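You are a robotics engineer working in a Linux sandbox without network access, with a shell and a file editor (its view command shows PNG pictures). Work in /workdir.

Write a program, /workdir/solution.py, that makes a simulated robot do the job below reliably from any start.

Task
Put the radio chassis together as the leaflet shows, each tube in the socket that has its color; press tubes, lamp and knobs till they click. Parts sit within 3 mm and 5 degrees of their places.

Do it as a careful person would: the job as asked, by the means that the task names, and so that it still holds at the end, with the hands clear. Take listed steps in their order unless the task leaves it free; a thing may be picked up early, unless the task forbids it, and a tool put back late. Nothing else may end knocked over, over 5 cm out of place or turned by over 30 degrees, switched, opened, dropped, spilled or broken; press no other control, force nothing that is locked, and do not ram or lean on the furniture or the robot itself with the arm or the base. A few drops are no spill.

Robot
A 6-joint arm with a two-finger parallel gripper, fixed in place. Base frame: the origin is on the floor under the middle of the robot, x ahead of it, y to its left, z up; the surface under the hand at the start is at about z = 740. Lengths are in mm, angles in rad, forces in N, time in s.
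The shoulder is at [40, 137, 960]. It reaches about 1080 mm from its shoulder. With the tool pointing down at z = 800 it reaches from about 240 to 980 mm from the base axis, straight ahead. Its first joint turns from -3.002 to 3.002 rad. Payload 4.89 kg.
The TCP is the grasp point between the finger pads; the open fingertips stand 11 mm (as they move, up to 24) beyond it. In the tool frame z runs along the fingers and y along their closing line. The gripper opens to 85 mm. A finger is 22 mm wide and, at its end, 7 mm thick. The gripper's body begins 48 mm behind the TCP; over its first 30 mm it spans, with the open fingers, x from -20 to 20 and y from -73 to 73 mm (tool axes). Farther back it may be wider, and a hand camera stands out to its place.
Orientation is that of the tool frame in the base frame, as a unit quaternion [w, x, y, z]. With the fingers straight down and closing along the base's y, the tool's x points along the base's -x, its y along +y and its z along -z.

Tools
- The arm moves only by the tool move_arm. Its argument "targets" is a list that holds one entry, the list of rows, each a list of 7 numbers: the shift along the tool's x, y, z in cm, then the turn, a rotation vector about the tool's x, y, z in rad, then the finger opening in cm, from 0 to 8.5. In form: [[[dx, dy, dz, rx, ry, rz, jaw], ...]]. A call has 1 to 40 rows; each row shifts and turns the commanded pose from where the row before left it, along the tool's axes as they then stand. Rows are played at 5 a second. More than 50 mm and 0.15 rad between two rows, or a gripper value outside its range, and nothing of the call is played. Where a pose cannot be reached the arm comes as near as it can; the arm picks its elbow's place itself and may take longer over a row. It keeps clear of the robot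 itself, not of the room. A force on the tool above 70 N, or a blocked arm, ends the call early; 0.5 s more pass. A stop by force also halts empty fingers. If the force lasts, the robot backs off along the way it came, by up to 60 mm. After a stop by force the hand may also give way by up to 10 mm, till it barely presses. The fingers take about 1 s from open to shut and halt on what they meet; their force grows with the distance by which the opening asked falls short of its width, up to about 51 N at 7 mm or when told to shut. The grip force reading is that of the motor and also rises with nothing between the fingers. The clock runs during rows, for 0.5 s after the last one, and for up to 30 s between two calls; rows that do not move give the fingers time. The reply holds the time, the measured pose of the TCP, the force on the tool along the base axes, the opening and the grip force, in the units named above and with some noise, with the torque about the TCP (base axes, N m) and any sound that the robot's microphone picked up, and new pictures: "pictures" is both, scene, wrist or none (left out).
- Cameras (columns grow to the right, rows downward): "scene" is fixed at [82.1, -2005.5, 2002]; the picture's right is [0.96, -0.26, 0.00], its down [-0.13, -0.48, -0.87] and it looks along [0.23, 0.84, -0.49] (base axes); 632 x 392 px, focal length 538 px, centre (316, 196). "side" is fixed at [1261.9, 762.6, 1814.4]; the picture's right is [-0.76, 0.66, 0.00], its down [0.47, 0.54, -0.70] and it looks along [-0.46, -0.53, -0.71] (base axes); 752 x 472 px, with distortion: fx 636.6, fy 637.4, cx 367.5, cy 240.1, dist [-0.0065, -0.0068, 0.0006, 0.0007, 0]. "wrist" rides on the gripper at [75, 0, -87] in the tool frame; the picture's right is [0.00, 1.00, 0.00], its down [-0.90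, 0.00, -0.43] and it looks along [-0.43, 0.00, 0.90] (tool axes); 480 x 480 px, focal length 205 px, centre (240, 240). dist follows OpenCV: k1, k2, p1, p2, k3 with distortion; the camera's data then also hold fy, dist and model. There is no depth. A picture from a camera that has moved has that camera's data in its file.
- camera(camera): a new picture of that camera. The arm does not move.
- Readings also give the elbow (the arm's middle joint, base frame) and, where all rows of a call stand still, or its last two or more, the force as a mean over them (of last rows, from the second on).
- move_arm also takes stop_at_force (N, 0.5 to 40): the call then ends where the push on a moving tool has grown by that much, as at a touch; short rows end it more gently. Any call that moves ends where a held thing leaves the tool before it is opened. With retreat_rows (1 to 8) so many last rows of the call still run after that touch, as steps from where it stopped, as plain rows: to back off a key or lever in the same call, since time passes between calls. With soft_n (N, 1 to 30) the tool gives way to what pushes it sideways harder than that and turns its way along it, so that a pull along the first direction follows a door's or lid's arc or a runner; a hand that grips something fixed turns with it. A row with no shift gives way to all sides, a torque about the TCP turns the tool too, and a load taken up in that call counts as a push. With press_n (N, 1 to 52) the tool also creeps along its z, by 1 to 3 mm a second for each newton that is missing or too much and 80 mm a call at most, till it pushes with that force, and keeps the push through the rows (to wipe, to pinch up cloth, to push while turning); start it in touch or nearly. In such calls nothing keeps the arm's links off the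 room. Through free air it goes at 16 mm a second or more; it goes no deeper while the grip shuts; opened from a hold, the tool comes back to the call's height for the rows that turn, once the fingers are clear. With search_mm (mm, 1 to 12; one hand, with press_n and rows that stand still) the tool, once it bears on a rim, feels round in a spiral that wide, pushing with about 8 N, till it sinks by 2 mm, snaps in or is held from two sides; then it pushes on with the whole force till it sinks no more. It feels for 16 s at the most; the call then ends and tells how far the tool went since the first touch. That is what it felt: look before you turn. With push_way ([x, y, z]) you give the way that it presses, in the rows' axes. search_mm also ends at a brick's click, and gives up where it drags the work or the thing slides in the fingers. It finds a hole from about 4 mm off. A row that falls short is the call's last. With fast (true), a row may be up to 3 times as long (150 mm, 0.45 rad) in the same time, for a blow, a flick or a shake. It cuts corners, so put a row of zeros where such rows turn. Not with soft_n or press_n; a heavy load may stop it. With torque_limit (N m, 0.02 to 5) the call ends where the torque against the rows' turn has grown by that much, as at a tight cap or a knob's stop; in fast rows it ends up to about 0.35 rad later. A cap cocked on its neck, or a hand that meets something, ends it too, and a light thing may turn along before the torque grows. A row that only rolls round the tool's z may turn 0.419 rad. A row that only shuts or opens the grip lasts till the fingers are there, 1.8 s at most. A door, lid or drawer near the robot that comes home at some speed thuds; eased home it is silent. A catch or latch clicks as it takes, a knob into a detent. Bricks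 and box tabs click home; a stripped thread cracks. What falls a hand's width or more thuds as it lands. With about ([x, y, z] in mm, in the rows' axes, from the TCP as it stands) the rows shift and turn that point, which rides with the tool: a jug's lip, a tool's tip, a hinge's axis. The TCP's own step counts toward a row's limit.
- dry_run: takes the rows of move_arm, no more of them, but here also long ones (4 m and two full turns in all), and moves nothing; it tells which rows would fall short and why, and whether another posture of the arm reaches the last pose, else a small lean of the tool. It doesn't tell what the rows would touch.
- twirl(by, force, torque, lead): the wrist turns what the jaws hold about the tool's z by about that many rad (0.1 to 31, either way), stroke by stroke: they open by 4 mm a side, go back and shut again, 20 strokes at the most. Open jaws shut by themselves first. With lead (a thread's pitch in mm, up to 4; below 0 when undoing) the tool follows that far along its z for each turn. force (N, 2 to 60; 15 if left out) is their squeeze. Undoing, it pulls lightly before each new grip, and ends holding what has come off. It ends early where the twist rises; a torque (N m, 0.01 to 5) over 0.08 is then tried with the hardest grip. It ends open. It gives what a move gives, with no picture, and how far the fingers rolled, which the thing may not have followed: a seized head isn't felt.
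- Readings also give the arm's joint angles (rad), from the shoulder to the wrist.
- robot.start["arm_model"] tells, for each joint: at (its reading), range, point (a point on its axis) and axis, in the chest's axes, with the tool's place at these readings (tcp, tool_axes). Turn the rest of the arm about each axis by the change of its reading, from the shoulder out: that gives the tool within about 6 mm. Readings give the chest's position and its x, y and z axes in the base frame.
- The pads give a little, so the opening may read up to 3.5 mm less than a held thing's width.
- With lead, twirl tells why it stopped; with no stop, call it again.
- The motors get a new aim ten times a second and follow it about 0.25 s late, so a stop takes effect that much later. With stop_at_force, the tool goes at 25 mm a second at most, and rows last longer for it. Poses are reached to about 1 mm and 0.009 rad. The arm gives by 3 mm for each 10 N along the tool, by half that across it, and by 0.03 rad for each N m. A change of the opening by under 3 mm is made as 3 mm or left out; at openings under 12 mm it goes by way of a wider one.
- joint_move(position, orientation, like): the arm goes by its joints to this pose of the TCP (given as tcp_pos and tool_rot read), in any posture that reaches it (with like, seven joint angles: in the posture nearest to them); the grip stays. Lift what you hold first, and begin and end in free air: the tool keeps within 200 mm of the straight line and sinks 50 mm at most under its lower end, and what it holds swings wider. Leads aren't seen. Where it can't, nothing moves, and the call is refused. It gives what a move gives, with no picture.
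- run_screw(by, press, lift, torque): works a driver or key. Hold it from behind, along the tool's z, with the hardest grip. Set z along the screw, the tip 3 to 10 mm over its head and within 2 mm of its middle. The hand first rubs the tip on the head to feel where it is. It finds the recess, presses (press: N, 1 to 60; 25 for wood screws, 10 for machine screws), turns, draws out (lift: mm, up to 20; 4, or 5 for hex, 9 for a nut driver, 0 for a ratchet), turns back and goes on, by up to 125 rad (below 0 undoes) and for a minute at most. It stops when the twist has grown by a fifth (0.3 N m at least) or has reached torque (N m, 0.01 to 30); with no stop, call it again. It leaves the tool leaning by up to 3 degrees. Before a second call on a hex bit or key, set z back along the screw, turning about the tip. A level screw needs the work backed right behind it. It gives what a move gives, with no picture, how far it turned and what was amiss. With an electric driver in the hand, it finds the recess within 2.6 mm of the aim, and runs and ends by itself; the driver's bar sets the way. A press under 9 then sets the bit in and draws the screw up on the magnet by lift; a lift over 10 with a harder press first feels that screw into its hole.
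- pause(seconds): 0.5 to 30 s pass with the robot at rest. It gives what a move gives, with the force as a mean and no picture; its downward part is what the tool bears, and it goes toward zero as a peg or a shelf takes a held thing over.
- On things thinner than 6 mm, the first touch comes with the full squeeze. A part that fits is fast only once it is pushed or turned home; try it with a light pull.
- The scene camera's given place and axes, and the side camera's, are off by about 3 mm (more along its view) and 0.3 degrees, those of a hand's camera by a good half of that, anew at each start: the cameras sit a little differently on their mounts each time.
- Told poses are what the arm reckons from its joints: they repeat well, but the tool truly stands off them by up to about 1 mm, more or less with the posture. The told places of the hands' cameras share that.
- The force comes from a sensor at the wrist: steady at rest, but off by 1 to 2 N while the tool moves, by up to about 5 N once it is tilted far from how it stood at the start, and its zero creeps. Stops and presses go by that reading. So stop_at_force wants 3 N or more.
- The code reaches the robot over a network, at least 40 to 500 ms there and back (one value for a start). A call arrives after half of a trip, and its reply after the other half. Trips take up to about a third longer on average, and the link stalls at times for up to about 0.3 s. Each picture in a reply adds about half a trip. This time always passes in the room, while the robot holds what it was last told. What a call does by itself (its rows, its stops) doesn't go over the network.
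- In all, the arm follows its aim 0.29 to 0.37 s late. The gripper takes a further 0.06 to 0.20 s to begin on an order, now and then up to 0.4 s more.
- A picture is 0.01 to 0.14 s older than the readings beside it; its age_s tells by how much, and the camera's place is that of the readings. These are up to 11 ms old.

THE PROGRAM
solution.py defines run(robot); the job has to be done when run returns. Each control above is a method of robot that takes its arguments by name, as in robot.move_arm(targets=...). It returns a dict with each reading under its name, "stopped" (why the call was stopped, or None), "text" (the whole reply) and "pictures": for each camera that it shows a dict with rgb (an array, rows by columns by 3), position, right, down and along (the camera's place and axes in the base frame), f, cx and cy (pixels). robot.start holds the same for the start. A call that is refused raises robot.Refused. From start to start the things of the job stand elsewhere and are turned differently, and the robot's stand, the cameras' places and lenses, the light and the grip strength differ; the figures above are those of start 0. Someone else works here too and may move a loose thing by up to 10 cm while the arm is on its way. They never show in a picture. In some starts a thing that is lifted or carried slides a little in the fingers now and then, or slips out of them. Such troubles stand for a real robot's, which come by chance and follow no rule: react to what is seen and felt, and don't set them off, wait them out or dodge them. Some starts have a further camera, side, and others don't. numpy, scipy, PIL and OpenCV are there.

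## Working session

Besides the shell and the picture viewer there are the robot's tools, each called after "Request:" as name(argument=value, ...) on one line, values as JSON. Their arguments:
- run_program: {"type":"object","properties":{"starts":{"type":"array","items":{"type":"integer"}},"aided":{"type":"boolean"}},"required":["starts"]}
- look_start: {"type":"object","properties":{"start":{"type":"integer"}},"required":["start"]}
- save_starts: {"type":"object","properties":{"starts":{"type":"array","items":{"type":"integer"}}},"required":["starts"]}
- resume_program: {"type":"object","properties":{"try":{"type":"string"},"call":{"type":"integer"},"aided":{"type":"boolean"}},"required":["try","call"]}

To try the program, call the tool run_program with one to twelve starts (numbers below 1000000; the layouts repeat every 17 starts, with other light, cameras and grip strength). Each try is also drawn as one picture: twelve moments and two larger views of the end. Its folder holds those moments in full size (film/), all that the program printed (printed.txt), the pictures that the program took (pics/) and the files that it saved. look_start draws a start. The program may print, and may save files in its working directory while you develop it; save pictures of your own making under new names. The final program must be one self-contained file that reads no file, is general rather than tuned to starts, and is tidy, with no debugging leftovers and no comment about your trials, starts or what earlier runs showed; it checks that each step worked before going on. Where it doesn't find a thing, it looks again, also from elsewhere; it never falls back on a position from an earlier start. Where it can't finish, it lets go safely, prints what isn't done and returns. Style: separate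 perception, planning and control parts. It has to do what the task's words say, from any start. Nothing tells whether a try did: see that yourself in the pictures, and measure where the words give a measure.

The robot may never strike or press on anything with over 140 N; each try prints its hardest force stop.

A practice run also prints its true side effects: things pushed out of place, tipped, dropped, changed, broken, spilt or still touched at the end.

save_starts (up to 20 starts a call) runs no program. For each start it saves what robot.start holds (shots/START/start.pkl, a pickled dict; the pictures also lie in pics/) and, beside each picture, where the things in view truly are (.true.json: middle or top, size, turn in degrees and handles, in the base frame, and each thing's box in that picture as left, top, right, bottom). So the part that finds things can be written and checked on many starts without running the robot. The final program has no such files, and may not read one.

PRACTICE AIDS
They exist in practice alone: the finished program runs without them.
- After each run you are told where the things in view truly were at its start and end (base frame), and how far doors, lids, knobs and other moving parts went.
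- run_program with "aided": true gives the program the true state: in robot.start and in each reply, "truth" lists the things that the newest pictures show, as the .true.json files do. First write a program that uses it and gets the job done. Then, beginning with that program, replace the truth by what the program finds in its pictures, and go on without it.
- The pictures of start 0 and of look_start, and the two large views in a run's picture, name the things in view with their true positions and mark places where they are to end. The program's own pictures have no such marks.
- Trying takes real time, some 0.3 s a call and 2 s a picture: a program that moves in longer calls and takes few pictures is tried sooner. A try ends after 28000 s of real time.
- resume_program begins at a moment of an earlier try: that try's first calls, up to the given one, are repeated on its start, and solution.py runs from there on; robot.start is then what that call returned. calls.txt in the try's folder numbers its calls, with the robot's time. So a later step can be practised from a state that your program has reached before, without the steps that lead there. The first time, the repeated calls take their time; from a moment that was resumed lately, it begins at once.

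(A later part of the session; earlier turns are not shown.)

```bash
cd /workdir; cat runs/007*/printed.txt runs/008*/printed.txt; ls runs
```

```text
arrive [0.1, 0.0, 0.1] [[0.0, -0.1, 0.1], [0.0, -0.1, 0.1], [0.0, -0.1, 0.1]]
1 [(0.3, -0.1), (0.6, -0.1), (0.9, -0.1), (1.2, 1.5), (1.5, 1.4), (1.8, 1.4), (2.1, 2.3), (2.4, 2.2), (2.1, 2.2), (1.8, 1.3), (1.5, 1.4), (1.2, 1.4), (0.9, 1.4), (0.6, 0.2), (0.3, 0.2), (0.0, 0.2), (-0.3, 0.2), (-0.6, -0.9), (-0.9, -0.9), (-1.2, -1.2)]
0 [(0.3, 0.3), (0.6, 0.3), (0.9, 0.9), (1.2, 0.9), (1.5, 0.9), (1.8, 2.4), (2.1, 2.4), (2.4, 2.4), (2.1, 2.4), (1.8, 2.4), (1.5, 2.4), (1.2, 1.5), (0.9, 0.9), (0.6, 0.9), (0.3, 0.1), (0.0, 0.1), (-0.3, 0.1), (-0.6, 0.1), (-0.9, -1.2), (-1.2, -1.2)]
2 [(0.3, 0.2), (0.6, 0.2), (0.9, 1.3), (1.2, 1.2), (1.5, 1.2), (1.8, 2.0), (2.1, 2.0), (2.4, 2.0), (2.1, 2.0), (1.8, 2.0), (1.5, 1.1), (1.2, 1.1), (0.9, 1.1), (0.6, 1.1), (0.3, 0.2), (0.0, 0.2), (-0.3, 0.2), (-0.6, -0.9), (-0.9, -0.9), (-1.2, -0.9)]
0 [[-0.2, 0.0, -0.2], [0.2, 0.0, -0.1], [0.1, -0.3, 0.2], [0.0, 0.0, 0.2], [-0.2, -0.5, 0.2], [0.0, 0.1, 0.1]]
1 [[-0.2, -0.1, 0.2], [-0.2, -0.4, 0.3], [0.2, -0.2, -0.1], [0.4, -0.1, -0.2], [0.4, -0.4, -0.2], [0.3, -0.4, -0.1]]
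2 [[0.0, 0.0, 0.1], [0.3, -0.7, 0.1], [0.0, -0.1, 0.2], [0.0, 0.0, 0.2], [0.2, -0.2, 0.0], [0.2, -0.1, 0.0]]
[(0.002, -0.323), (0.004, -0.323), (0.006, -0.332), (0.008, -0.332), (0.01, -0.332), (0.012, -0.332), (0.01, -0.332), (0.008, -0.332), (0.006, -0.332), (0.004, -0.332), (0.002, -0.323), (0.0, -0.323), (-0.002, -0.323), (-0.004, -0.323), (-0.006, -0.323), (-0.008, -0.314)]
arrive [-0.2, -0.8, 0.2] [[-0.3, -0.4, 0.3], [-0.4, -0.4, 0.3], [-0.4, -0.4, 0.3]]
1 [(0.3, -0.4), (0.6, -0.4), (0.9, 1.2), (1.2, 1.1), (1.5, 1.1), (1.8, 1.1), (2.1, 2.2), (2.4, 2.1), (2.1, 2.1), (1.8, 2.1), (1.5, 2.1), (1.2, 0.8), (0.9, 0.9), (0.6, 0.9), (0.3, -0.1), (0.0, 0.1), (-0.3, 0.1), (-0.6, -0.6), (-0.9, -1.4), (-1.2, -1.2)]
0 [(0.3, -0.2), (0.6, -0.2), (0.9, 1.0), (1.2, 0.9), (1.5, 0.9), (1.8, 1.5), (2.1, 2.3), (2.4, 2.3), (2.1, 2.3), (1.8, 2.3), (1.5, 1.4), (1.2, 0.9), (0.9, 0.9), (0.6, 0.9), (0.3, 0.9), (0.0, -0.2), (-0.3, -0.2), (-0.6, -0.2), (-0.9, -1.5), (-1.2, -1.4)]
2 [(0.3, 0.6), (0.6, 1.4), (0.9, 1.0), (1.2, 1.9), (1.5, 1.9), (1.8, 1.9), (2.1, 1.9), (2.4, 3.0), (2.1, 3.0), (1.8, 2.0), (1.5, 2.0), (1.2, 2.0), (0.9, 1.1), (0.6, 1.4), (0.3, 0.6), (0.0, 0.6), (-0.3, 0.6), (-0.6, 0.6), (-0.9, -0.5), (-1.2, -0.5)]
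0 [[-0.5, 0.4, 0.7], [-0.3, -0.4, 0.7], [-0.7, 0.0, 0.5], [-0.6, 0.0, 0.2], [-0.2, -0.4, 0.0], [-0.2, 0.0, 0.1]]
1 [[-0.5, -0.5, 0.2], [0.0, 0.1, 0.3], [-0.8, 0.3, 0.7], [0.1, 0.1, 0.4], [-0.4, 0.1, 0.4], [-0.4, -0.2, 0.7]]
2 [[-0.6, 0.3, 0.2], [-0.4, 0.3, 0.0], [-0.1, -0.6, 0.1], [-0.3, -0.3, 0.4], [-0.4, -0.4, 0.4], [-0.2, 0.1, 0.4]]
[(0.002, -0.325), (0.004, -0.325), (0.006, -0.333), (0.008, -0.333), (0.01, -0.333), (0.012, -0.333), (0.01, -0.333), (0.008, -0.333), (0.006, -0.333), (0.004, -0.333), (0.002, -0.325), (0.0, -0.325), (-0.002, -0.325), (-0.004, -0.325), (-0.006, -0.316), (-0.008, -0.316)]
002_start0
003_start0
005_start20
006_start20
007_start20
007_start5
cat: 'runs/008*/printed.txt': No such file or directory
```

```bash
cd /workdir && ls -la . dev runs && cat dev/base.py && cat dev/meas.py
```

```text
.:
total 9740
drwxr-xr-x  7 agent agent    4096 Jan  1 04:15 .
drwxr-xr-x 22 root  root     4096 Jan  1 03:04 ..
drwxr-xr-x  2 agent agent    4096 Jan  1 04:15 dev
-rw-r--r--  1 agent agent 2746196 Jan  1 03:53 m0.png
-rw-r--r--  1 agent agent 2837388 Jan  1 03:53 m1.png
-rw-r--r--  1 agent agent 2319727 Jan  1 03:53 m2.png
drwxr-xr-x  2 agent agent    4096 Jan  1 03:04 pics
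drwxr-xr-x  8 agent agent    4096 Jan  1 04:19 runs
drwxr-xr-x 37 agent agent    4096 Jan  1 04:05 shots
-rw-r--r--  1 agent agent    4474 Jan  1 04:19 solution.py
drwxr-xr-x  3 agent agent    4096 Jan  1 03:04 start0
-rw-r--r--  1 agent agent     702 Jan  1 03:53 summ.py
-rw-r--r--  1 agent agent 1508388 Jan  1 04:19 v.png
-rw-r--r--  1 agent agent  504109 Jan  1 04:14 v2.png

dev:
total 68
drwxr-xr-x 2 agent agent 4096 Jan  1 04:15 .
drwxr-xr-x 7 agent agent 4096 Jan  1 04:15 ..
-rw-r--r-- 1 agent agent 3257 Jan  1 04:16 base.py
-rw-r--r-- 1 agent agent 1768 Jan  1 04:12 chassis.json
-rw-r--r-- 1 agent agent 1723 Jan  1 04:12 chassis2.json
-rw-r--r-- 1 agent agent 1663 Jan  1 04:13 crops.py
-rw-r--r-- 1 agent agent  596 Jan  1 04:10 geo.py
-rw-r--r-- 1 agent agent  620 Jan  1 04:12 m2.py
-rw-r--r-- 1 agent agent  760 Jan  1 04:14 m3.py
-rw-r--r-- 1 agent agent  758 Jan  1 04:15 m4.py
-rw-r--r-- 1 agent agent 2407 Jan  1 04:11 m_chassis.py
-rw-r--r-- 1 agent agent 5712 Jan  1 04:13 m_parts.py
-rw-r--r-- 1 agent agent 7010 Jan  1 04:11 meas.py
-rw-r--r-- 1 agent agent  566 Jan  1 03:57 mont.py
-rw-r--r-- 1 agent agent  764 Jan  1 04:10 sm.py

runs:
total 32
drwxr-xr-x 8 agent agent 4096 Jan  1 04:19 .
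drwxr-xr-x 7 agent agent 4096 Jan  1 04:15 ..
drwxr-xr-x 4 agent agent 4096 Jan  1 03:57 002_start0
drwxr-xr-x 4 agent agent 4096 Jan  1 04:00 003_start0
drwxr-xr-x 4 agent agent 4096 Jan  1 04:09 005_start20
drwxr-xr-x 4 agent agent 4096 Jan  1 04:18 006_start20
drwxr-xr-x 4 agent agent 4096 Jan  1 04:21 007_start20
drwxr-xr-x 4 agent agent 4096 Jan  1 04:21 007_start5
import numpy as np, pickle, time
from scipy.spatial.transform import Rotation as Rot
DOWN = np.diag([-1.0, 1.0, -1.0])
def rz(a): return Rot.from_rotvec([0,0,a]).as_matrix()
def ry(a): return Rot.from_rotvec([0,a,0]).as_matrix()
def rx(a): return Rot.from_rotvec([a,0,0]).as_matrix()
def qmat(q): return Rot.from_quat([q[1],q[2],q[3],q[0]]).as_matrix()
def mquat(R):
    q=Rot.from_matrix(R).as_quat(); return [float(q[3]),float(q[0]),float(q[1]),float(q[2])]
class Arm:
    def __init__(s,robot):
        s.r=robot; s.last=robot.start; s.p=np.array(s.last['tcp_pos'],float); s.R=qmat(s.last['tool_rot']); s.jaw=85.
        s.shots=[]
    def sync(s):
        s.p=np.array(s.last['tcp_pos'],float); s.R=qmat(s.last['tool_rot'])
    def rows(s,p,R,jaw,step=45.,turn=0.14):
        p=np.array(p,float)
        rv=Rot.from_matrix(s.R.T@R).as_rotvec()
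        n=max(1,int(np.ceil(max(np.linalg.norm(p-s.p)/step,np.linalg.norm(rv)/turn))))
        out=[];Rc=s.R.copy()
        for i in range(n):
            d=Rc.T@(p-s.p)/n/10
            out.append([*map(float,d),*map(float,rv/n),jaw/10])
            Rc=Rc@Rot.from_rotvec(rv/n).as_matrix()
        return out
    def go(s,p=None,R=None,jaw=None,step=45.,turn=0.14,hold=0,pic=None,**kw):
        p=s.p if p is None else np.array(p,float); R=s.R if R is None else R; jaw=s.jaw if jaw is None else jaw
        rows=s.rows(p,R,jaw,step,turn)+[[0,0,0,0,0,0,jaw/10]]*hold
        while rows:
            a=dict(kw)
            if pic and len(rows)<=40: a['pictures']=pic
            s.last=s.r.move_arm(targets=[rows[:40]],**a); rows=rows[40:]
            if s.last['stopped'] or 'out of reach' in s.last['text']: break
        s.p,s.R,s.jaw=p,R,jaw
        if s.last['stopped'] or 'out of reach' in s.last['text']:
            print('STOP',s.last['stopped'],'out of reach' in s.last['text']); s.sync()
        if pic: s.shots.append(dict(s.last))
        return s.last
    def look(s,target,dist,yaw=0.,elev=np.pi/2,pic='wrist',jaw=None):
        """camera looks at target from dist, view direction has heading yaw, and depression elev"""
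        R=rz(yaw)@ry(-(np.pi/2-elev-0.4452))@DOWN
        al=R@np.array([-0.4307,0,0.9025])
        c=np.array(target)-dist*al
        p=c-R@np.array([75,0,-87.])
        while p[2]<868 or c[2]<905:
            c=c-al*2; p=p-al*2
        return s.go(p,R,jaw,hold=2,pic=pic)
def show(tag,r,ref=None):
    p=np.array(r['tcp_pos']); extra=[l for l in r['text'].split('\n') if l.split(':')[0] not in('t','tcp_pos','tool_rot','contact_force','moment','gripper_width','gripper_force','joint angles','elbow','chest position','chest axes',"joints allow a turn about the tool's z of",'mean force')]
    print(tag,r['t'],np.round(p-(ref if ref is not None else 0),1),'F',r.get('mean force',r['contact_force']),'M',r['moment'],'w',r['gripper_width'],r['gripper_force'],extra)
def exact(a,p,R,jaw=None,n=2,pic=None):
    r=a.go(p,R,jaw,hold=1)
    for i in range(n):
        e=np.array(p)-r['tcp_pos']; Re=R@qmat(r['tool_rot']).T
        print('   err',np.round(e,2),np.round(Rot.from_matrix(Re).as_rotvec(),4))
        if i<n-1: r=a.go(a.p+e,Re@a.R,hold=1)
    if pic: r=a.go(pic=pic)
    return r
def chas(x,y,z=0): return np.array([804.14,-169.48,740])+rz(-0.0061)@np.array([x,y,z])
"""shape measurement by edges (development only)"""
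import numpy as np,pickle,cv2
from scipy.spatial.transform import Rotation as Rot
from scipy.ndimage import map_coordinates
from PIL import Image,ImageDraw
MOUNT_R=np.array([[0,-0.9025,-0.4307],[1,0,0],[0,-0.4307,0.9025]]); 
u_,_,vt_=np.linalg.svd(MOUNT_R); MOUNT_R=u_@vt_
MOUNT_P=np.array([75,0,-87.4])
class Lathe:
    def __init__(s,prof,at=(0,0,0),hole=0,rings=None,n=24,R=np.eye(3),sil=True):
        s.z,s.r=np.array(prof,float).T; s.at=np.array(at,float); s.hole=hole; s.R=R; s.n=n; s.sil=sil
        s.rings=rings if rings is not None else [(s.z[0],s.r[0]),(s.z[-1],s.r[-1])]+([(s.z[0],hole),(s.z[-1],hole)] if hole else [])
    def sdf(s,P):
        q=(P-s.at)@s.R; r=np.hypot(q[...,0],q[...,1]); z=q[...,2]
        d=np.maximum(r-np.interp(z,s.z,s.r),np.maximum(s.z[0]-z,z-s.z[-1]))
        return np.maximum(d,s.hole-r) if s.hole else d
    def edges(s,eye):
        e=(eye-s.at)@s.R; P=[];T=[]
        a=np.arange(s.n)*2*np.pi/s.n
        for z,r in s.rings:
            P.append(np.c_[r*np.cos(a),r*np.sin(a),a*0+z]);T.append(np.c_[-np.sin(a),np.cos(a),a*0])
        if s.sil:
          for i in range(len(s.z)-1):
            dz,dr=s.z[i+1]-s.z[i],s.r[i+1]-s.r[i]
            k=dr/max(dz,1e-6); c=(s.r[i]+k*(e[2]-s.z[i]))/np.hypot(e[0],e[1])
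            t=np.array([.15,.38,.62,.85]) if len(s.z)<4 else np.array([.25,.75])
            if len(s.z)==2: t=np.linspace(.1,.9,8)
            for sg in(1,-1):
                ph=np.arctan2(e[1],e[0])+sg*(np.arccos(c) if abs(c)<1 else np.nan)
                r=s.r[i]+dr*t
                P.append(np.c_[r*np.cos(ph),r*np.sin(ph),s.z[i]+dz*t]);T.append(np.tile([dr*np.cos(ph),dr*np.sin(ph),dz],(len(t),1))/np.hypot(dr,dz))
        if not P: return np.zeros((0,3)),np.zeros((0,3))
        return np.vstack(P)@s.R.T+s.at,np.vstack(T)@s.R.T
class Box:
    def __init__(s,lo,hi,at=(0,0,0),R=np.eye(3),n=5,hole=None):
        s.lo,s.hi,s.at,s.R,s.n=np.array(lo,float),np.array(hi,float),np.array(at,float),R,n; s.hole=hole
    def sdf(s,P):
        q=(P-s.at)@s.R; d=np.maximum(s.lo-q,q-s.hi).max(-1)
        if s.hole is not None: d=np.maximum(d,-s.hole.sdf(P)-0.0)
        return d
    def edges(s,eye):
        P=[];T=[];t=(np.arange(s.n)+.5)/max(s.n,1)
        for ax in range(3):
            b,c=(ax+1)%3,(ax+2)%3
            for u in(s.lo[b],s.hi[b]):
                for v in(s.lo[c],s.hi[c]):
                    p=np.zeros((s.n,3));p[:,ax]=s.lo[ax]+t*(s.hi[ax]-s.lo[ax]);p[:,b]=u;p[:,c]=v
                    P.append(p);T.append(np.tile(np.eye(3)[ax],(s.n,1)))
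        return np.vstack(P)@s.R.T+s.at,np.vstack(T)@s.R.T
def view(s):
    w=s['pictures']['wrist']; R=np.stack([w['right'],w['down'],w['along']],1); u,_,vt=np.linalg.svd(R); R=u@vt
    im=np.sqrt(cv2.GaussianBlur(w['rgb'].astype(np.float32),(0,0),0.6)/255+0.02)
    Rt=R@MOUNT_R.T
    return dict(R=R,c=np.array(w['position']),f=w['f'],rgb=w['rgb'],im=im,Rt=Rt,tcp=np.array(s['tcp_pos']),jaw=s['gripper_width'])
USE_TCP=[False]
def camera(v,cal):
    c=v['tcp']+v['Rt']@MOUNT_P if USE_TCP[0] else v['c']
    return c+v['Rt']@cal[:3], v['R']@Rot.from_rotvec(cal[3:6]/1000).as_matrix()
def proj(v,cal,P):
    c,R=camera(v,cal); q=(P-c)@R
    return q[...,:2]/np.maximum(q[...,2:],1)*v['f']+239.5
def hidden(prims,P,eye):
    d=eye-P; d/=np.linalg.norm(d,axis=1,keepdims=True)
    t=np.r_[np.arange(.7,12,.7),np.arange(12,110,2.)]
    Q=P[:,None]+d[:,None]*t[:,None]
    h=np.zeros(len(P),bool)
    for p in prims: h|=(p.sdf(Q)<-0.12).any(1)
    return h
def grip_mask(uv):
    u=np.abs(uv[:,0]-239.5); v=uv[:,1]
    return (v>345)|((v>262)&(u>62)&(u<98+(v-262)*1.6))
def search(im,uv,n,L):
    t=np.arange(-L-1,L+1.01,0.25)
    tg=np.c_[-n[:,1],n[:,0]]
    prof=0
    for k in(-1,0,1):
        q=(uv[:,None]+n[:,None]*t[:,None]+k*tg[:,None]).astype(np.float32)
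        prof=prof+cv2.remap(im,q[...,0],q[...,1],cv2.INTER_CUBIC)/3
    g=np.linalg.norm(prof[:,4:]-prof[:,:-4],axis=2); tt=t[2:-2]
    pk=(g[:,1:-1]>=g[:,:-2])&(g[:,1:-1]>g[:,2:])
    sc=pk*g[:,1:-1]*np.exp(-.5*(tt[1:-1]/(0.6*L))**2)
    j=sc.argmax(1)+1; i=np.arange(len(j))
    a,b,c=g[i,j-1],g[i,j],g[i,j+1]
    off=tt[j]+0.25*np.clip(0.5*(a-c)/np.minimum(a-2*b+c,-1e-9),-1,1)
    return off,b*(sc.max(1)>0)
def all_edges(prims,eye):
    E=[p.edges(eye) for p in prims]; return np.vstack([e[0] for e in E]),np.vstack([e[1] for e in E])
def fit(build,par,free,views,Ls,sig=None,occl=None,verbose=True,gmin=0.025,mask=grip_mask):
    """par: dict of floats incl. c0..c5; build(par)->prims (world)"""
    par=dict(par); p0=dict(par); cal=lambda p:np.array([p['c%d'%i] for i in range(6)])
    for L in Ls:
        prims=build(par); alt=[]
        for k in free:
            q=dict(par); q[k]+=0.02; alt.append((build(q),cal(q)))
        J=[];r=[];w=[]
        for v in views:
            eye=camera(v,cal(par))[0]; P,T=all_edges(prims,eye)
            uv=proj(v,cal(par),P); t=proj(v,cal(par),P+T*.5)-uv; ln=np.linalg.norm(t,axis=1)
            ok=np.isfinite(uv).all(1); ok&=(np.nan_to_num(uv)>6).all(1)&(np.nan_to_num(uv)<473).all(1)&(ln>0.1)
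            ok[ok]&=~mask(uv[ok])
            ok[ok]&=~hidden(prims+(occl or []),P[ok],eye)
            if not ok.any(): v['dbg']=(np.zeros((0,2)),)*2+(np.zeros(0),); continue
            n=np.c_[-t[ok,1],t[ok,0]]/ln[ok,None]
            off,g=search(v['im'],uv[ok],n,L)
            Jv=np.stack([((proj(v,c,all_edges(pr,camera(v,c)[0])[0][ok])-uv[ok])*n).sum(1)/0.02 for pr,c in alt],1)
            good=(g>gmin)&np.isfinite(Jv).all(1)&(np.abs(np.nan_to_num(Jv)).max(1)<20)
            J.append(Jv[good]);r.append(off[good]);w.append(np.minimum(g[good]/0.08,1))
            v['dbg']=(uv[ok],uv[ok]+n*off[:,None],good)
        J=np.vstack(J);r=np.concatenate(r);w=np.concatenate(w); x=np.zeros(len(free))
        pri=np.array([1/(sig or {}).get(k,3.)**2 for k in free]); d0=np.array([p0[k]-par[k] for k in free])
        for it in range(8):
            e=r-J@x; ww=w/(1+(e/max(0.35,L*0.2))**2)**2
            H=J.T@(J*ww[:,None])+np.diag(pri); x=np.linalg.solve(H,J.T@(ww*r)+pri*d0)
        for k,d in zip(free,x): par[k]+=d
        if verbose: print('L',L,'n',len(r),'med',np.median(np.abs(e)).round(3),'inl',(np.abs(e)<.5).mean().round(3))
    sd=np.sqrt(np.diag(np.linalg.inv(H)))*0.4
    if verbose: print(' '.join(f'{k}={par[k]:.2f}({s:.2f})' for k,s in zip(free,sd)))
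    return par
def draw(v,sc=3,crop=None):
    im=Image.fromarray(v['rgb']).point(lambda x:int(255*(x/255)**0.75)).resize((480*sc,480*sc),Image.BICUBIC); d=ImageDraw.Draw(im)
    for a,b,g in zip(*v['dbg']):
        a=(a+.5)*sc;b=(b+.5)*sc
        if g: d.line((*a,*b),fill='red')
        d.rectangle((a[0]-.5,a[1]-.5,a[0]+.5,a[1]+.5),fill='cyan' if g else 'magenta')
    return im.crop([c*sc for c in crop]) if crop is not None else im
def rz(a): return Rot.from_rotvec([0,0,a]).as_matrix()
def place(prims,R,p):
    for q in prims:
        q.at=R@q.at+p; q.R=R@q.R
        if isinstance(q,Box) and q.hole is not None: place([q.hole],R,p)
    return prims
```

```bash
cd /workdir && cat dev/m_chassis.py dev/m_parts.py dev/m4.py dev/sm.py summ.py; cat solution.py | tail -80
```

```text
import sys; sys.path.insert(0,'dev')
from meas import *
import json
sh=pickle.load(open('runs/005_start20/shots.pkl','rb'))
V=[view(s) for s in sh[:18]]
par=dict(x=804,y=-167,yaw=0,z=740,top=36,hx=90,hy=150,c0=0,c1=0,c2=0,c3=0,c4=0,c5=0,
 gx=5,gy=-124,rx=5,ry=0,ox=5,oy=124,kx=64,ky=-16,bx=64,by=54,wx=64,wy=124,ro=18.5,ri=14,rh=12,bo=15.5,bi=11.5,bh=12,
 f1x=5,f1y=-62,f2x=5,f2y=62,fo=18.5,fi=15,fh=10,lx=-56,ly=-10,lo=8.5,li=5,lh=8,
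 s1x=-64,s1y=-116,s2x=-64,s2y=-54,s3x=-64,s3y=24,pr=5,dr=11,d0=31,d1=33,sr=3,sh=54,
 ux=-73,uo=8,ui=3,uh=32,u1=53,u2=63,u3=135,u4=145,uw=3.5,tx0=42,tx1=86,ty0=-138,ty1=-74,th=40)
def build(p):
    T=p['top']; o=[Box((-p['hx'],-p['hy'],0),(p['hx'],p['hy'],T),n=16)]
    for k in 'grokw': o.append(Lathe([(0,p['ro']),(p['rh'],p['ro'])],(p[k+'x'],p[k+'y'],T),hole=p['ri']))
    o.append(Lathe([(0,p['bo']),(p['bh'],p['bo'])],(p['bx'],p['by'],T),hole=p['bi']))
    o.append(Lathe([(0,p['lo']),(p['lh'],p['lo'])],(p['lx'],p['ly'],T),hole=p['li']))
    for k in('f1','f2'):
        at=(p[k+'x'],p[k+'y'],T); a,b=p['fo'],p['fi']
        o+=[Box((-a,-a,0),(a,a,p['fh']),at,hole=Box((-b,-b,-5),(b,b,50),at))]
        inner=Box((-b,-b,0),(b,b,p['fh']),at); inner.sdf=lambda P:P[...,0]*0+9; o.append(inner)
    for k in('s1','s2','s3'):
        at=(p[k+'x'],p[k+'y'],T)
        o+=[Lathe([(0,p['pr']),(p['d0'],p['pr'])],at,rings=[(0,p['pr'])],n=12),Lathe([(p['d0'],p['dr']),(p['d1'],p['dr'])],at,sil=False),Lathe([(p['d1'],p['sr']),(p['sh'],p['sr'])],at,rings=[(p['sh'],p['sr'])],n=10)]
    for a,b,s in((p['u1'],p['u2'],1),(p['u3'],p['u4'],-1)):
        at=(p['ux'],0,T); h=(a+p['uw'],b+5) if s>0 else (a-5,b-p['uw'])
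        o+=[Box((-p['uo'],a,0),(p['uo'],b,p['uh']),at,n=4,hole=Box((-p['ui'],h[0],-5),(p['ui'],h[1],60),at))]
        inner=Box((-p['ui'],max(a,h[0]),0),(p['ui'],min(b,h[1]),p['uh']),at,n=3); inner.sdf=lambda P:P[...,0]*0+9; o.append(inner)
    o.append(Box((p['tx0'],p['ty0'],0),(p['tx1'],p['ty1'],p['th']),(0,0,T)))
    return place(o,rz(p['yaw']/100),np.array([p['x'],p['y'],p['z']]))
if __name__=='__main__':
    C=['c%d'%i for i in range(6)]
    par=fit(build,par,['x','y','yaw','top']+C,V,[5,4,3,2])
    free=[k for k in par if k not in('z',)]
    par=fit(build,par,free,V,[4,3,3,2,2,1.5,1.5])
    json.dump(par,open('dev/chassis.json','w'))
    a,b=draw(V[1],3,(0,70,480,290)),draw(V[6],3,(0,70,480,290))
    Image.fromarray(np.vstack([a,b])).save('v.png')
import sys; sys.path.insert(0,'dev')
from meas import *
import json
sh=pickle.load(open('runs/005_start20/shots.pkl','rb')); V=[view(s) for s in sh[:48]]
CAL=dict(zip(['c%d'%i for i in range(6)],[.37,-1.72,-4.74,4.64,-1.49,.44]))
def frame(p): return rz(p['az']/50)@Rot.from_rotvec([0,p['ti']/50,0]).as_matrix()@Rot.from_rotvec([p.get('tx',0)/50,0,0]).as_matrix()@rz(p.get('sp',0)/50)
def put(o,p,H): R=frame(p); return place(o,R,np.array([p['x'],p['y'],p['z']])-R[:,2]*H/2)
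def tube(p):
    H=p['H']
    base=Lathe([(0,p['rb']-1),(1,p['rb']),(p['hb'],p['rb'])],rings=[(0,p['rb']-1),(p['b0'],p['rb']),(p['b1'],p['rb']),(p['hb'],p['rb'])])
    glass=Lathe([(p['hb'],p['r0']),(p['z1'],p['R']),(p['z2'],p['R']),(p['z3'],p['r3'])],rings=[(p['z3'],p['r3'])])
    a=np.radians([0,20,40,60,80]); cap=Lathe([(p['z3']+(H-p['z3'])*np.sin(t),p['r4']*np.cos(t)) for t in a],rings=[])
    return put([base,glass,cap],p,p['H0'])
def lamp(p):
    base=Lathe([(0,p['rb']-.7),(.7,p['rb']),(p['hb'],p['rb'])],rings=[(0,p['rb']-.7),(p['hb'],p['rb'])],n=12)
    glass=Lathe([(p['hb'],p['r0']),(p['z1'],p['R']),(p['z2'],p['R']),(p['H'],p['r3'])],rings=[(p['H'],p['r3']),(p['hb'],p['r0'])],n=12)
    return put([base,glass],p,30)
def capac(p):
    return put([Lathe([(p['z1'],p['R']),(p['z2'],p['R'])]),Lathe([(p['z2'],p['r']),(p['H']-1.5,p['r']),(p['H'],p['r3'])],rings=[(p['H'],p['r3'])]),Lathe([(0,p['r']),(p['z1'],p['r'])],rings=[(0,p['r'])])],p,66)
def shield(p):
    return put([Lathe([(0,p['R']),(p['H'],p['R'])],hole=p['r'],rings=[(0,p['R']),(p['H'],p['R']),(p['H'],p['r']),(0,p['r']),(p['z1'],p['R']),(p['z2'],p['R'])])],p,58)
def knob(p):
    return put([Lathe([(0,p['R']),(p['z1'],p['R']),(p['z2'],p['r2'])],rings=[(0,p['R']),(p['z2'],p['r2']),(p['z2'],p['r3'])])],p,18)
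def can(p): return put([Box((-p['a'],-p['a'],0),(p['a'],p['a'],p['H']),n=8),Lathe([(p['H']-1,p['r']),(p['H'],p['r'])],rings=[(p['H'],p['r'])],sil=False,n=10)],p,60)
def speaker(p):
    F=np.array([[0,0,1],[1,0,0],[0,1,0.]]) # lathe z -> part x (back)
    o=[Box((-p['t'],-p['w'],-p['h']),(p['t'],p['w'],p['h']),n=8),
       Lathe([(-p['t']-.01,p['ro']),(0,p['ro'])],(0,0,p['cz']),R=F,rings=[(-p['t']-.01,p['ro']),(-p['t']-.01,p['ri']),(-p['t']-.01,p['rc'])],sil=False),
       Lathe([(p['t'],p['b0']),(p['x1'],p['b1'])],(0,0,p['cz']),R=F),Lathe([(p['x1'],p['m']),(p['x2'],p['m'])],(0,0,p['cz']),R=F)]
    return put(o,p,0)
def dial(p):
    o=[Box((-p['a'],-p['b'],0),(p['a'],p['b'],p['H']),n=10),Box((p['s0'],-p['sb'],p['H']-.01),(p['s1'],p['sb'],p['H']),n=8)]
    for k in '123': o.append(Lathe([(0,1),(1,1)],(p['hx'],p['h'+k],0),rings=[(p['H'],p['r'])],sil=False,n=12))
    return put(o,p,5)
def go(name,build,par,pose,shape,views=None,Ls=([6,5,4,3,2],[3,2,2,1.5,1.5]),sig=None):
    par=dict(par,**CAL); c=np.array([[par['x'],par['y'],par['z']]]); cal=np.array(list(CAL.values()))
    vs=[]
    for i,v in enumerate(V):
        uv=proj(v,cal,c)
        if (views is None and (uv>30).all() and (uv<450).all() and not grip_mask(uv)[0] and np.linalg.norm(v['c']-c)<300) or (views and i in views): vs.append(v)
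    print('--',name,len(vs))
    par=fit(build,par,pose,vs,Ls[0],verbose=False,sig={k:10 for k in pose})
    par=fit(build,par,pose+shape,vs,Ls[1][:-1],verbose=False,sig=sig); par=fit(build,par,pose+shape,vs,Ls[1][-1:],sig=sig)
    vs.sort(key=lambda v:np.linalg.norm(v['c']-c)); ims=[]
    for v in vs[:5]:
        uv=proj(v,cal,c)[0]; h=int(min(90,(par.get('H',80)*.5+14)*205/((c[0]-v['c'])@v['R'][:,2])))
        ims.append(np.array(draw(v,5,(int(uv[0])-h,int(uv[1])-h,int(uv[0])+h,int(uv[1])+h)).resize((330,330),Image.LANCZOS)))
    while len(ims)<5: ims.append(ims[0]*0)
    return np.hstack(ims)
D=np.pi/180*50
if __name__=='__main__':
    out=[];P=['x','y','z','az','ti']; S='H rb hb b0 b1 r0 z1 R z2 z3 r3 r4'.split()
    T=dict(rb=13,hb=20,b0=3,b1=7,r0=12)
    out.append(go('white',tube,dict(T,x=820,y=76,z=758,az=-93*D,ti=84*D,H=86,H0=86,z1=47,R=17.5,z2=61,z3=75,r3=12,r4=11),P,S))
    out.append(go('green',tube,dict(T,x=744,y=182,z=753,az=-75*D,ti=89*D,H=66,H0=66,z1=36,R=13.5,z2=44,z3=55,r3=11,r4=11),P,S))
    out.append(go('black',tube,dict(T,x=615,y=212,z=791,az=0,ti=0,H=90,H0=90,z1=49,R=19,z2=64,z3=79,r3=12,r4=11),P[:2],S[0:1]+S[5:]))
    out.append(go('gold',tube,dict(T,x=615,y=134,z=785,az=0,ti=0,H=78,H0=78,z1=42,R=14.5,z2=54,z3=67,r3=11,r4=11),P[:2],S[0:1]+S[5:]))
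    out.append(go('lamp',lamp,dict(x=678,y=269,z=747,az=1*D,ti=90*D,rb=4.5,hb=11,r0=4.5,z1=16,z2=24,R=7,H=30,r3=4.5),P,'rb hb r0 z1 z2 R H r3'.split(),views=[19,26,27,18,24]))
    Image.fromarray(np.vstack(out)).save('v.png'); out=[]
    out.append(go('cap',capac,dict(x=580,y=27,z=779,az=0,ti=0,z1=6,z2=60,R=10.5,r=10.2,H=66,r3=9),P[:2],'z1 z2 R r H r3'.split()))
    out.append(go('shield',shield,dict(x=517,y=83,z=775,az=0,ti=0,z1=12,z2=44,R=19.5,r=17,H=58),P[:2],'z1 z2 R r H'.split()))
    out.append(go('knobL',knob,dict(x=498,y=-440,z=753,az=180*D,ti=17*D,z1=14.5,z2=16.5,R=16,r2=14,r3=8),P,'z1 z2 R r2 r3'.split()))
    out.append(go('knobS',knob,dict(x=498,y=-333,z=752,az=135*D,ti=15*D,z1=14.5,z2=16.5,R=12.5,r2=10.5,r3=6),P,'z1 z2 R r2 r3'.split()))
    out.append(go('can',can,dict(x=568,y=-303,z=754,az=77*D,ti=90*D,a=14,H=60,r=4),P,'a H r'.split()))
    out.append(go('speaker',speaker,dict(x=625,y=-260,z=766,az=-90*D,ti=127*D,t=2.5,w=41,h=42,ro=35,ri=31,rc=7,cz=4,b0=30,b1=13,x1=16,m=13,x2=28),P+['sp'],'t w h ro ri rc cz b0 b1 x1 m x2'.split(),Ls=([12,10,8,6,5,4,3,2],[3,2,2,1.5,1.5])))
    out.append(go('dial',dial,dict(x=610,y=-456,z=760.5,az=0,ti=0,a=25,b=88,H=5,s0=7,s1=21,sb=83,hx=-5,h1=-70,h2=-8,h3=70,r=3.7),P[:4],'a b H s0 s1 sb hx h1 h2 h3 r'.split()))
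    Image.fromarray(np.vstack(out)).resize((1320,1848)).save('v2.png')
import sys; sys.path.insert(0,'dev')
from m_parts import *
W=[view(s) for s in sh[48:56]]
ims=[]
for v in W:
    w=v['jaw']; tip=11+np.sqrt(57.15**2-(w/2-4.9)**2)-43.04
    org=v['c']-v['Rt']@MOUNT_P
    def b(p):
        return place([Box((-11,p['y0'],p['z0']),(11,p['y1'],p['z1']),n=10),Box((-11,-p['y3'],p['z0']),(11,-p['y2'],p['z1']),n=10)],v['Rt'],org)
    par=dict(CAL,y0=w/2,y1=w/2+7.5,y2=w/2,y3=w/2+7.5,z0=tip-37.5,z1=tip)
    print(w,round(tip,1),end=' : ')
    par=fit(b,par,['y0','y1','y2','y3','z0','z1'],[v],[3,2],mask=lambda uv:uv[:,0]<0,verbose=False)
    print({k:round(float(par[k]),2) for k in ['y0','y1','y2','y3','z0','z1']})
    ims.append(np.array(draw(v,3,(110,250,370,360))))
Image.fromarray(np.hstack([ims[0],ims[3]])).save('v.png')
import sys,pickle
from PIL import Image,ImageDraw
# sm.py pkl scale cols crop idx...
sh=pickle.load(open(sys.argv[1],'rb')); sc=float(sys.argv[2]); cols=int(sys.argv[3]); crop=tuple(map(int,sys.argv[4].split(',')))
idx=[]
for a in sys.argv[5:]:
    if '-' in a: b,c=a.split('-'); idx+=range(int(b),int(c)+1)
    else: idx.append(int(a))
ims=[]
for i in idx:
    im=Image.fromarray(sh[i]['pictures']['wrist']['rgb']).crop(crop); im=im.resize((int(im.width*sc),int(im.height*sc)),Image.BICUBIC)
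    im=im.point(lambda v:int(255*(v/255)**0.8))
    ImageDraw.Draw(im).text((3,3),str(i),fill='yellow'); ims.append(im)
w,h=ims[0].size
W=Image.new('RGB',(w*cols,h*((len(ims)+cols-1)//cols)))
for j,i in enumerate(ims): W.paste(i,((j%cols)*w,(j//cols)*h))
W.save('v.png')
import json,glob,pickle
for s in range(17):
    d={}
    th=[]
    for c in ['side','scene','wrist']:
        try: t=json.load(open(f'shots/{s}/pics/000_{c}.true.json'))['things']
        except: continue
        for x in t:
            k=(x['name'],tuple(x['centre']))
            if k not in d: d[k]=x
    st=pickle.load(open(f'shots/{s}/start.pkl','rb'))
    print('==',s,st['tcp_pos'],st['tool_rot'],list(st['pictures']),st['chest position'], st['pictures']['wrist']['f'], st['pictures']['wrist'].get('dist'))
    for k in sorted(d):
        x=d[k]; print('  ',x['name'].ljust(20),[int(a) for a in x['centre']],[int(a) for a in x['size']],int(x['yaw']),x['tilt'],[int(a) for a in x['foot_top_z']])
def qmat(q): return Rot.from_quat([q[1],q[2],q[3],q[0]]).as_matrix()
def mquat(R):
    q=Rot.from_matrix(R).as_quat(); return [float(q[3]),float(q[0]),float(q[1]),float(q[2])]
class Arm:
    def __init__(s,robot):
        s.r=robot; s.last=robot.start; s.p=np.array(s.last['tcp_pos'],float); s.R=qmat(s.last['tool_rot']); s.jaw=85.
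        s.shots=[]
    def sync(s):
        s.p=np.array(s.last['tcp_pos'],float); s.R=qmat(s.last['tool_rot'])
    def rows(s,p,R,jaw,step=45.,turn=0.14):
        p=np.array(p,float)
        rv=Rot.from_matrix(s.R.T@R).as_rotvec()
        n=max(1,int(np.ceil(max(np.linalg.norm(p-s.p)/step,np.linalg.norm(rv)/turn))))
        out=[];Rc=s.R.copy()
        for i in range(n):
            d=Rc.T@(p-s.p)/n/10
            out.append([*map(float,d),*map(float,rv/n),jaw/10])
            Rc=Rc@Rot.from_rotvec(rv/n).as_matrix()
        return out
    def go(s,p=None,R=None,jaw=None,step=45.,turn=0.14,hold=0,pic=None,**kw):
        p=s.p if p is None else np.array(p,float); R=s.R if R is None else R; jaw=s.jaw if jaw is None else jaw
        rows=s.rows(p,R,jaw,step,turn)+[[0,0,0,0,0,0,jaw/10]]*hold
        while rows:
            a=dict(kw)
            if pic and len(rows)<=40: a['pictures']=pic
            s.last=s.r.move_arm(targets=[rows[:40]],**a); rows=rows[40:]
            if s.last['stopped'] or 'out of reach' in s.last['text']: break
        s.p,s.R,s.jaw=p,R,jaw
        if s.last['stopped'] or 'out of reach' in s.last['text']:
            print('STOP',s.last['stopped'],'out of reach' in s.last['text']); s.sync()
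        if pic: s.shots.append(dict(s.last))
        return s.last
    def look(s,target,dist,yaw=0.,elev=np.pi/2,pic='wrist',jaw=None):
        """camera looks at target from dist, view direction has heading yaw, and depression elev"""
        R=rz(yaw)@ry(-(np.pi/2-elev-0.4452))@DOWN
        al=R@np.array([-0.4307,0,0.9025])
        c=np.array(target)-dist*al
        p=c-R@np.array([75,0,-87.])
        while p[2]<868 or c[2]<905:
            c=c-al*2; p=p-al*2
        return s.go(p,R,jaw,hold=2,pic=pic)
def show(tag,r,ref=None):
    p=np.array(r['tcp_pos']); extra=[l for l in r['text'].split('\n') if l.split(':')[0] not in('t','tcp_pos','tool_rot','contact_force','moment','gripper_width','gripper_force','joint angles','elbow','chest position','chest axes',"joints allow a turn about the tool's z of",'mean force')]
    print(tag,r['t'],np.round(p-(ref if ref is not None else 0),1),'F',r.get('mean force',r['contact_force']),'M',r['moment'],'w',r['gripper_width'],r['gripper_force'],extra)
def exact(a,p,R,jaw=None,n=2,pic=None):
    r=a.go(p,R,jaw,hold=1)
    for i in range(n):
        e=np.array(p)-r['tcp_pos']; Re=R@qmat(r['tool_rot']).T
        print('   err',np.round(e,2),np.round(Rot.from_matrix(Re).as_rotvec(),4))
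        if i<n-1: r=a.go(a.p+e,Re@a.R,hold=1)
    if pic: r=a.go(pic=pic)
    return r
def chas(x,y,z=0): return np.array([804.14,-169.48,740])+rz(-0.0061)@np.array([x,y,z])
def run(robot):
    a=Arm(robot); np.set_printoptions(suppress=True,linewidth=150)
    t=np.array([780,-100,900.])
    r=a.go(t,DOWN,30)
    def e(r): return np.round(np.array(r['tcp_pos'])-a.p,1).tolist()
    print('arrive',e(r),[e(a.go(hold=k)) for k in (0,2,10)])
    for ax in (1,0,2):
        out=[]
        for s in [0.3]*8+[-0.3]*12:
            r=a.go(a.p+np.eye(3)[ax]*s); out.append((round(float(a.p[ax]-t[ax]),1),round(float(r['tcp_pos'][ax]-t[ax]),1)))
        print(ax,out); a.go(t)
    rng=np.random.default_rng(0)
    for k in range(3):
        out=[]
        for i in range(6):
            a.go(t+rng.normal(0,1,3)*[40,40,10]+[0,0,30]); 
            if k==0: r=a.go(t,hold=1)
            if k==1: a.go(t+[0,0,15]); r=a.go(t,step=3,hold=1)
            if k==2:
                a.go(t); d=[[2,2,2],[-3.5,-3.5,-3.5],[2.5,2.5,2.5],[-1.6,-1.6,-1.6],[.9,.9,.9],[-.3,-.3,-.3],[0,0,0]]
                r=robot.move_arm(targets=[[[x/10,y/10,z/10,0,0,0,3.] for x,y,z in d]])
            out.append(e(r))
        print(k,out)
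    out=[]
    for s in [0.002]*6+[-0.002]*10:
        r=a.go(R=rz(s)@a.R); out.append((round(float(Rot.from_matrix(a.R@DOWN.T).as_rotvec()[2]),4),r['joint angles'][-1]))
    print(out)
```

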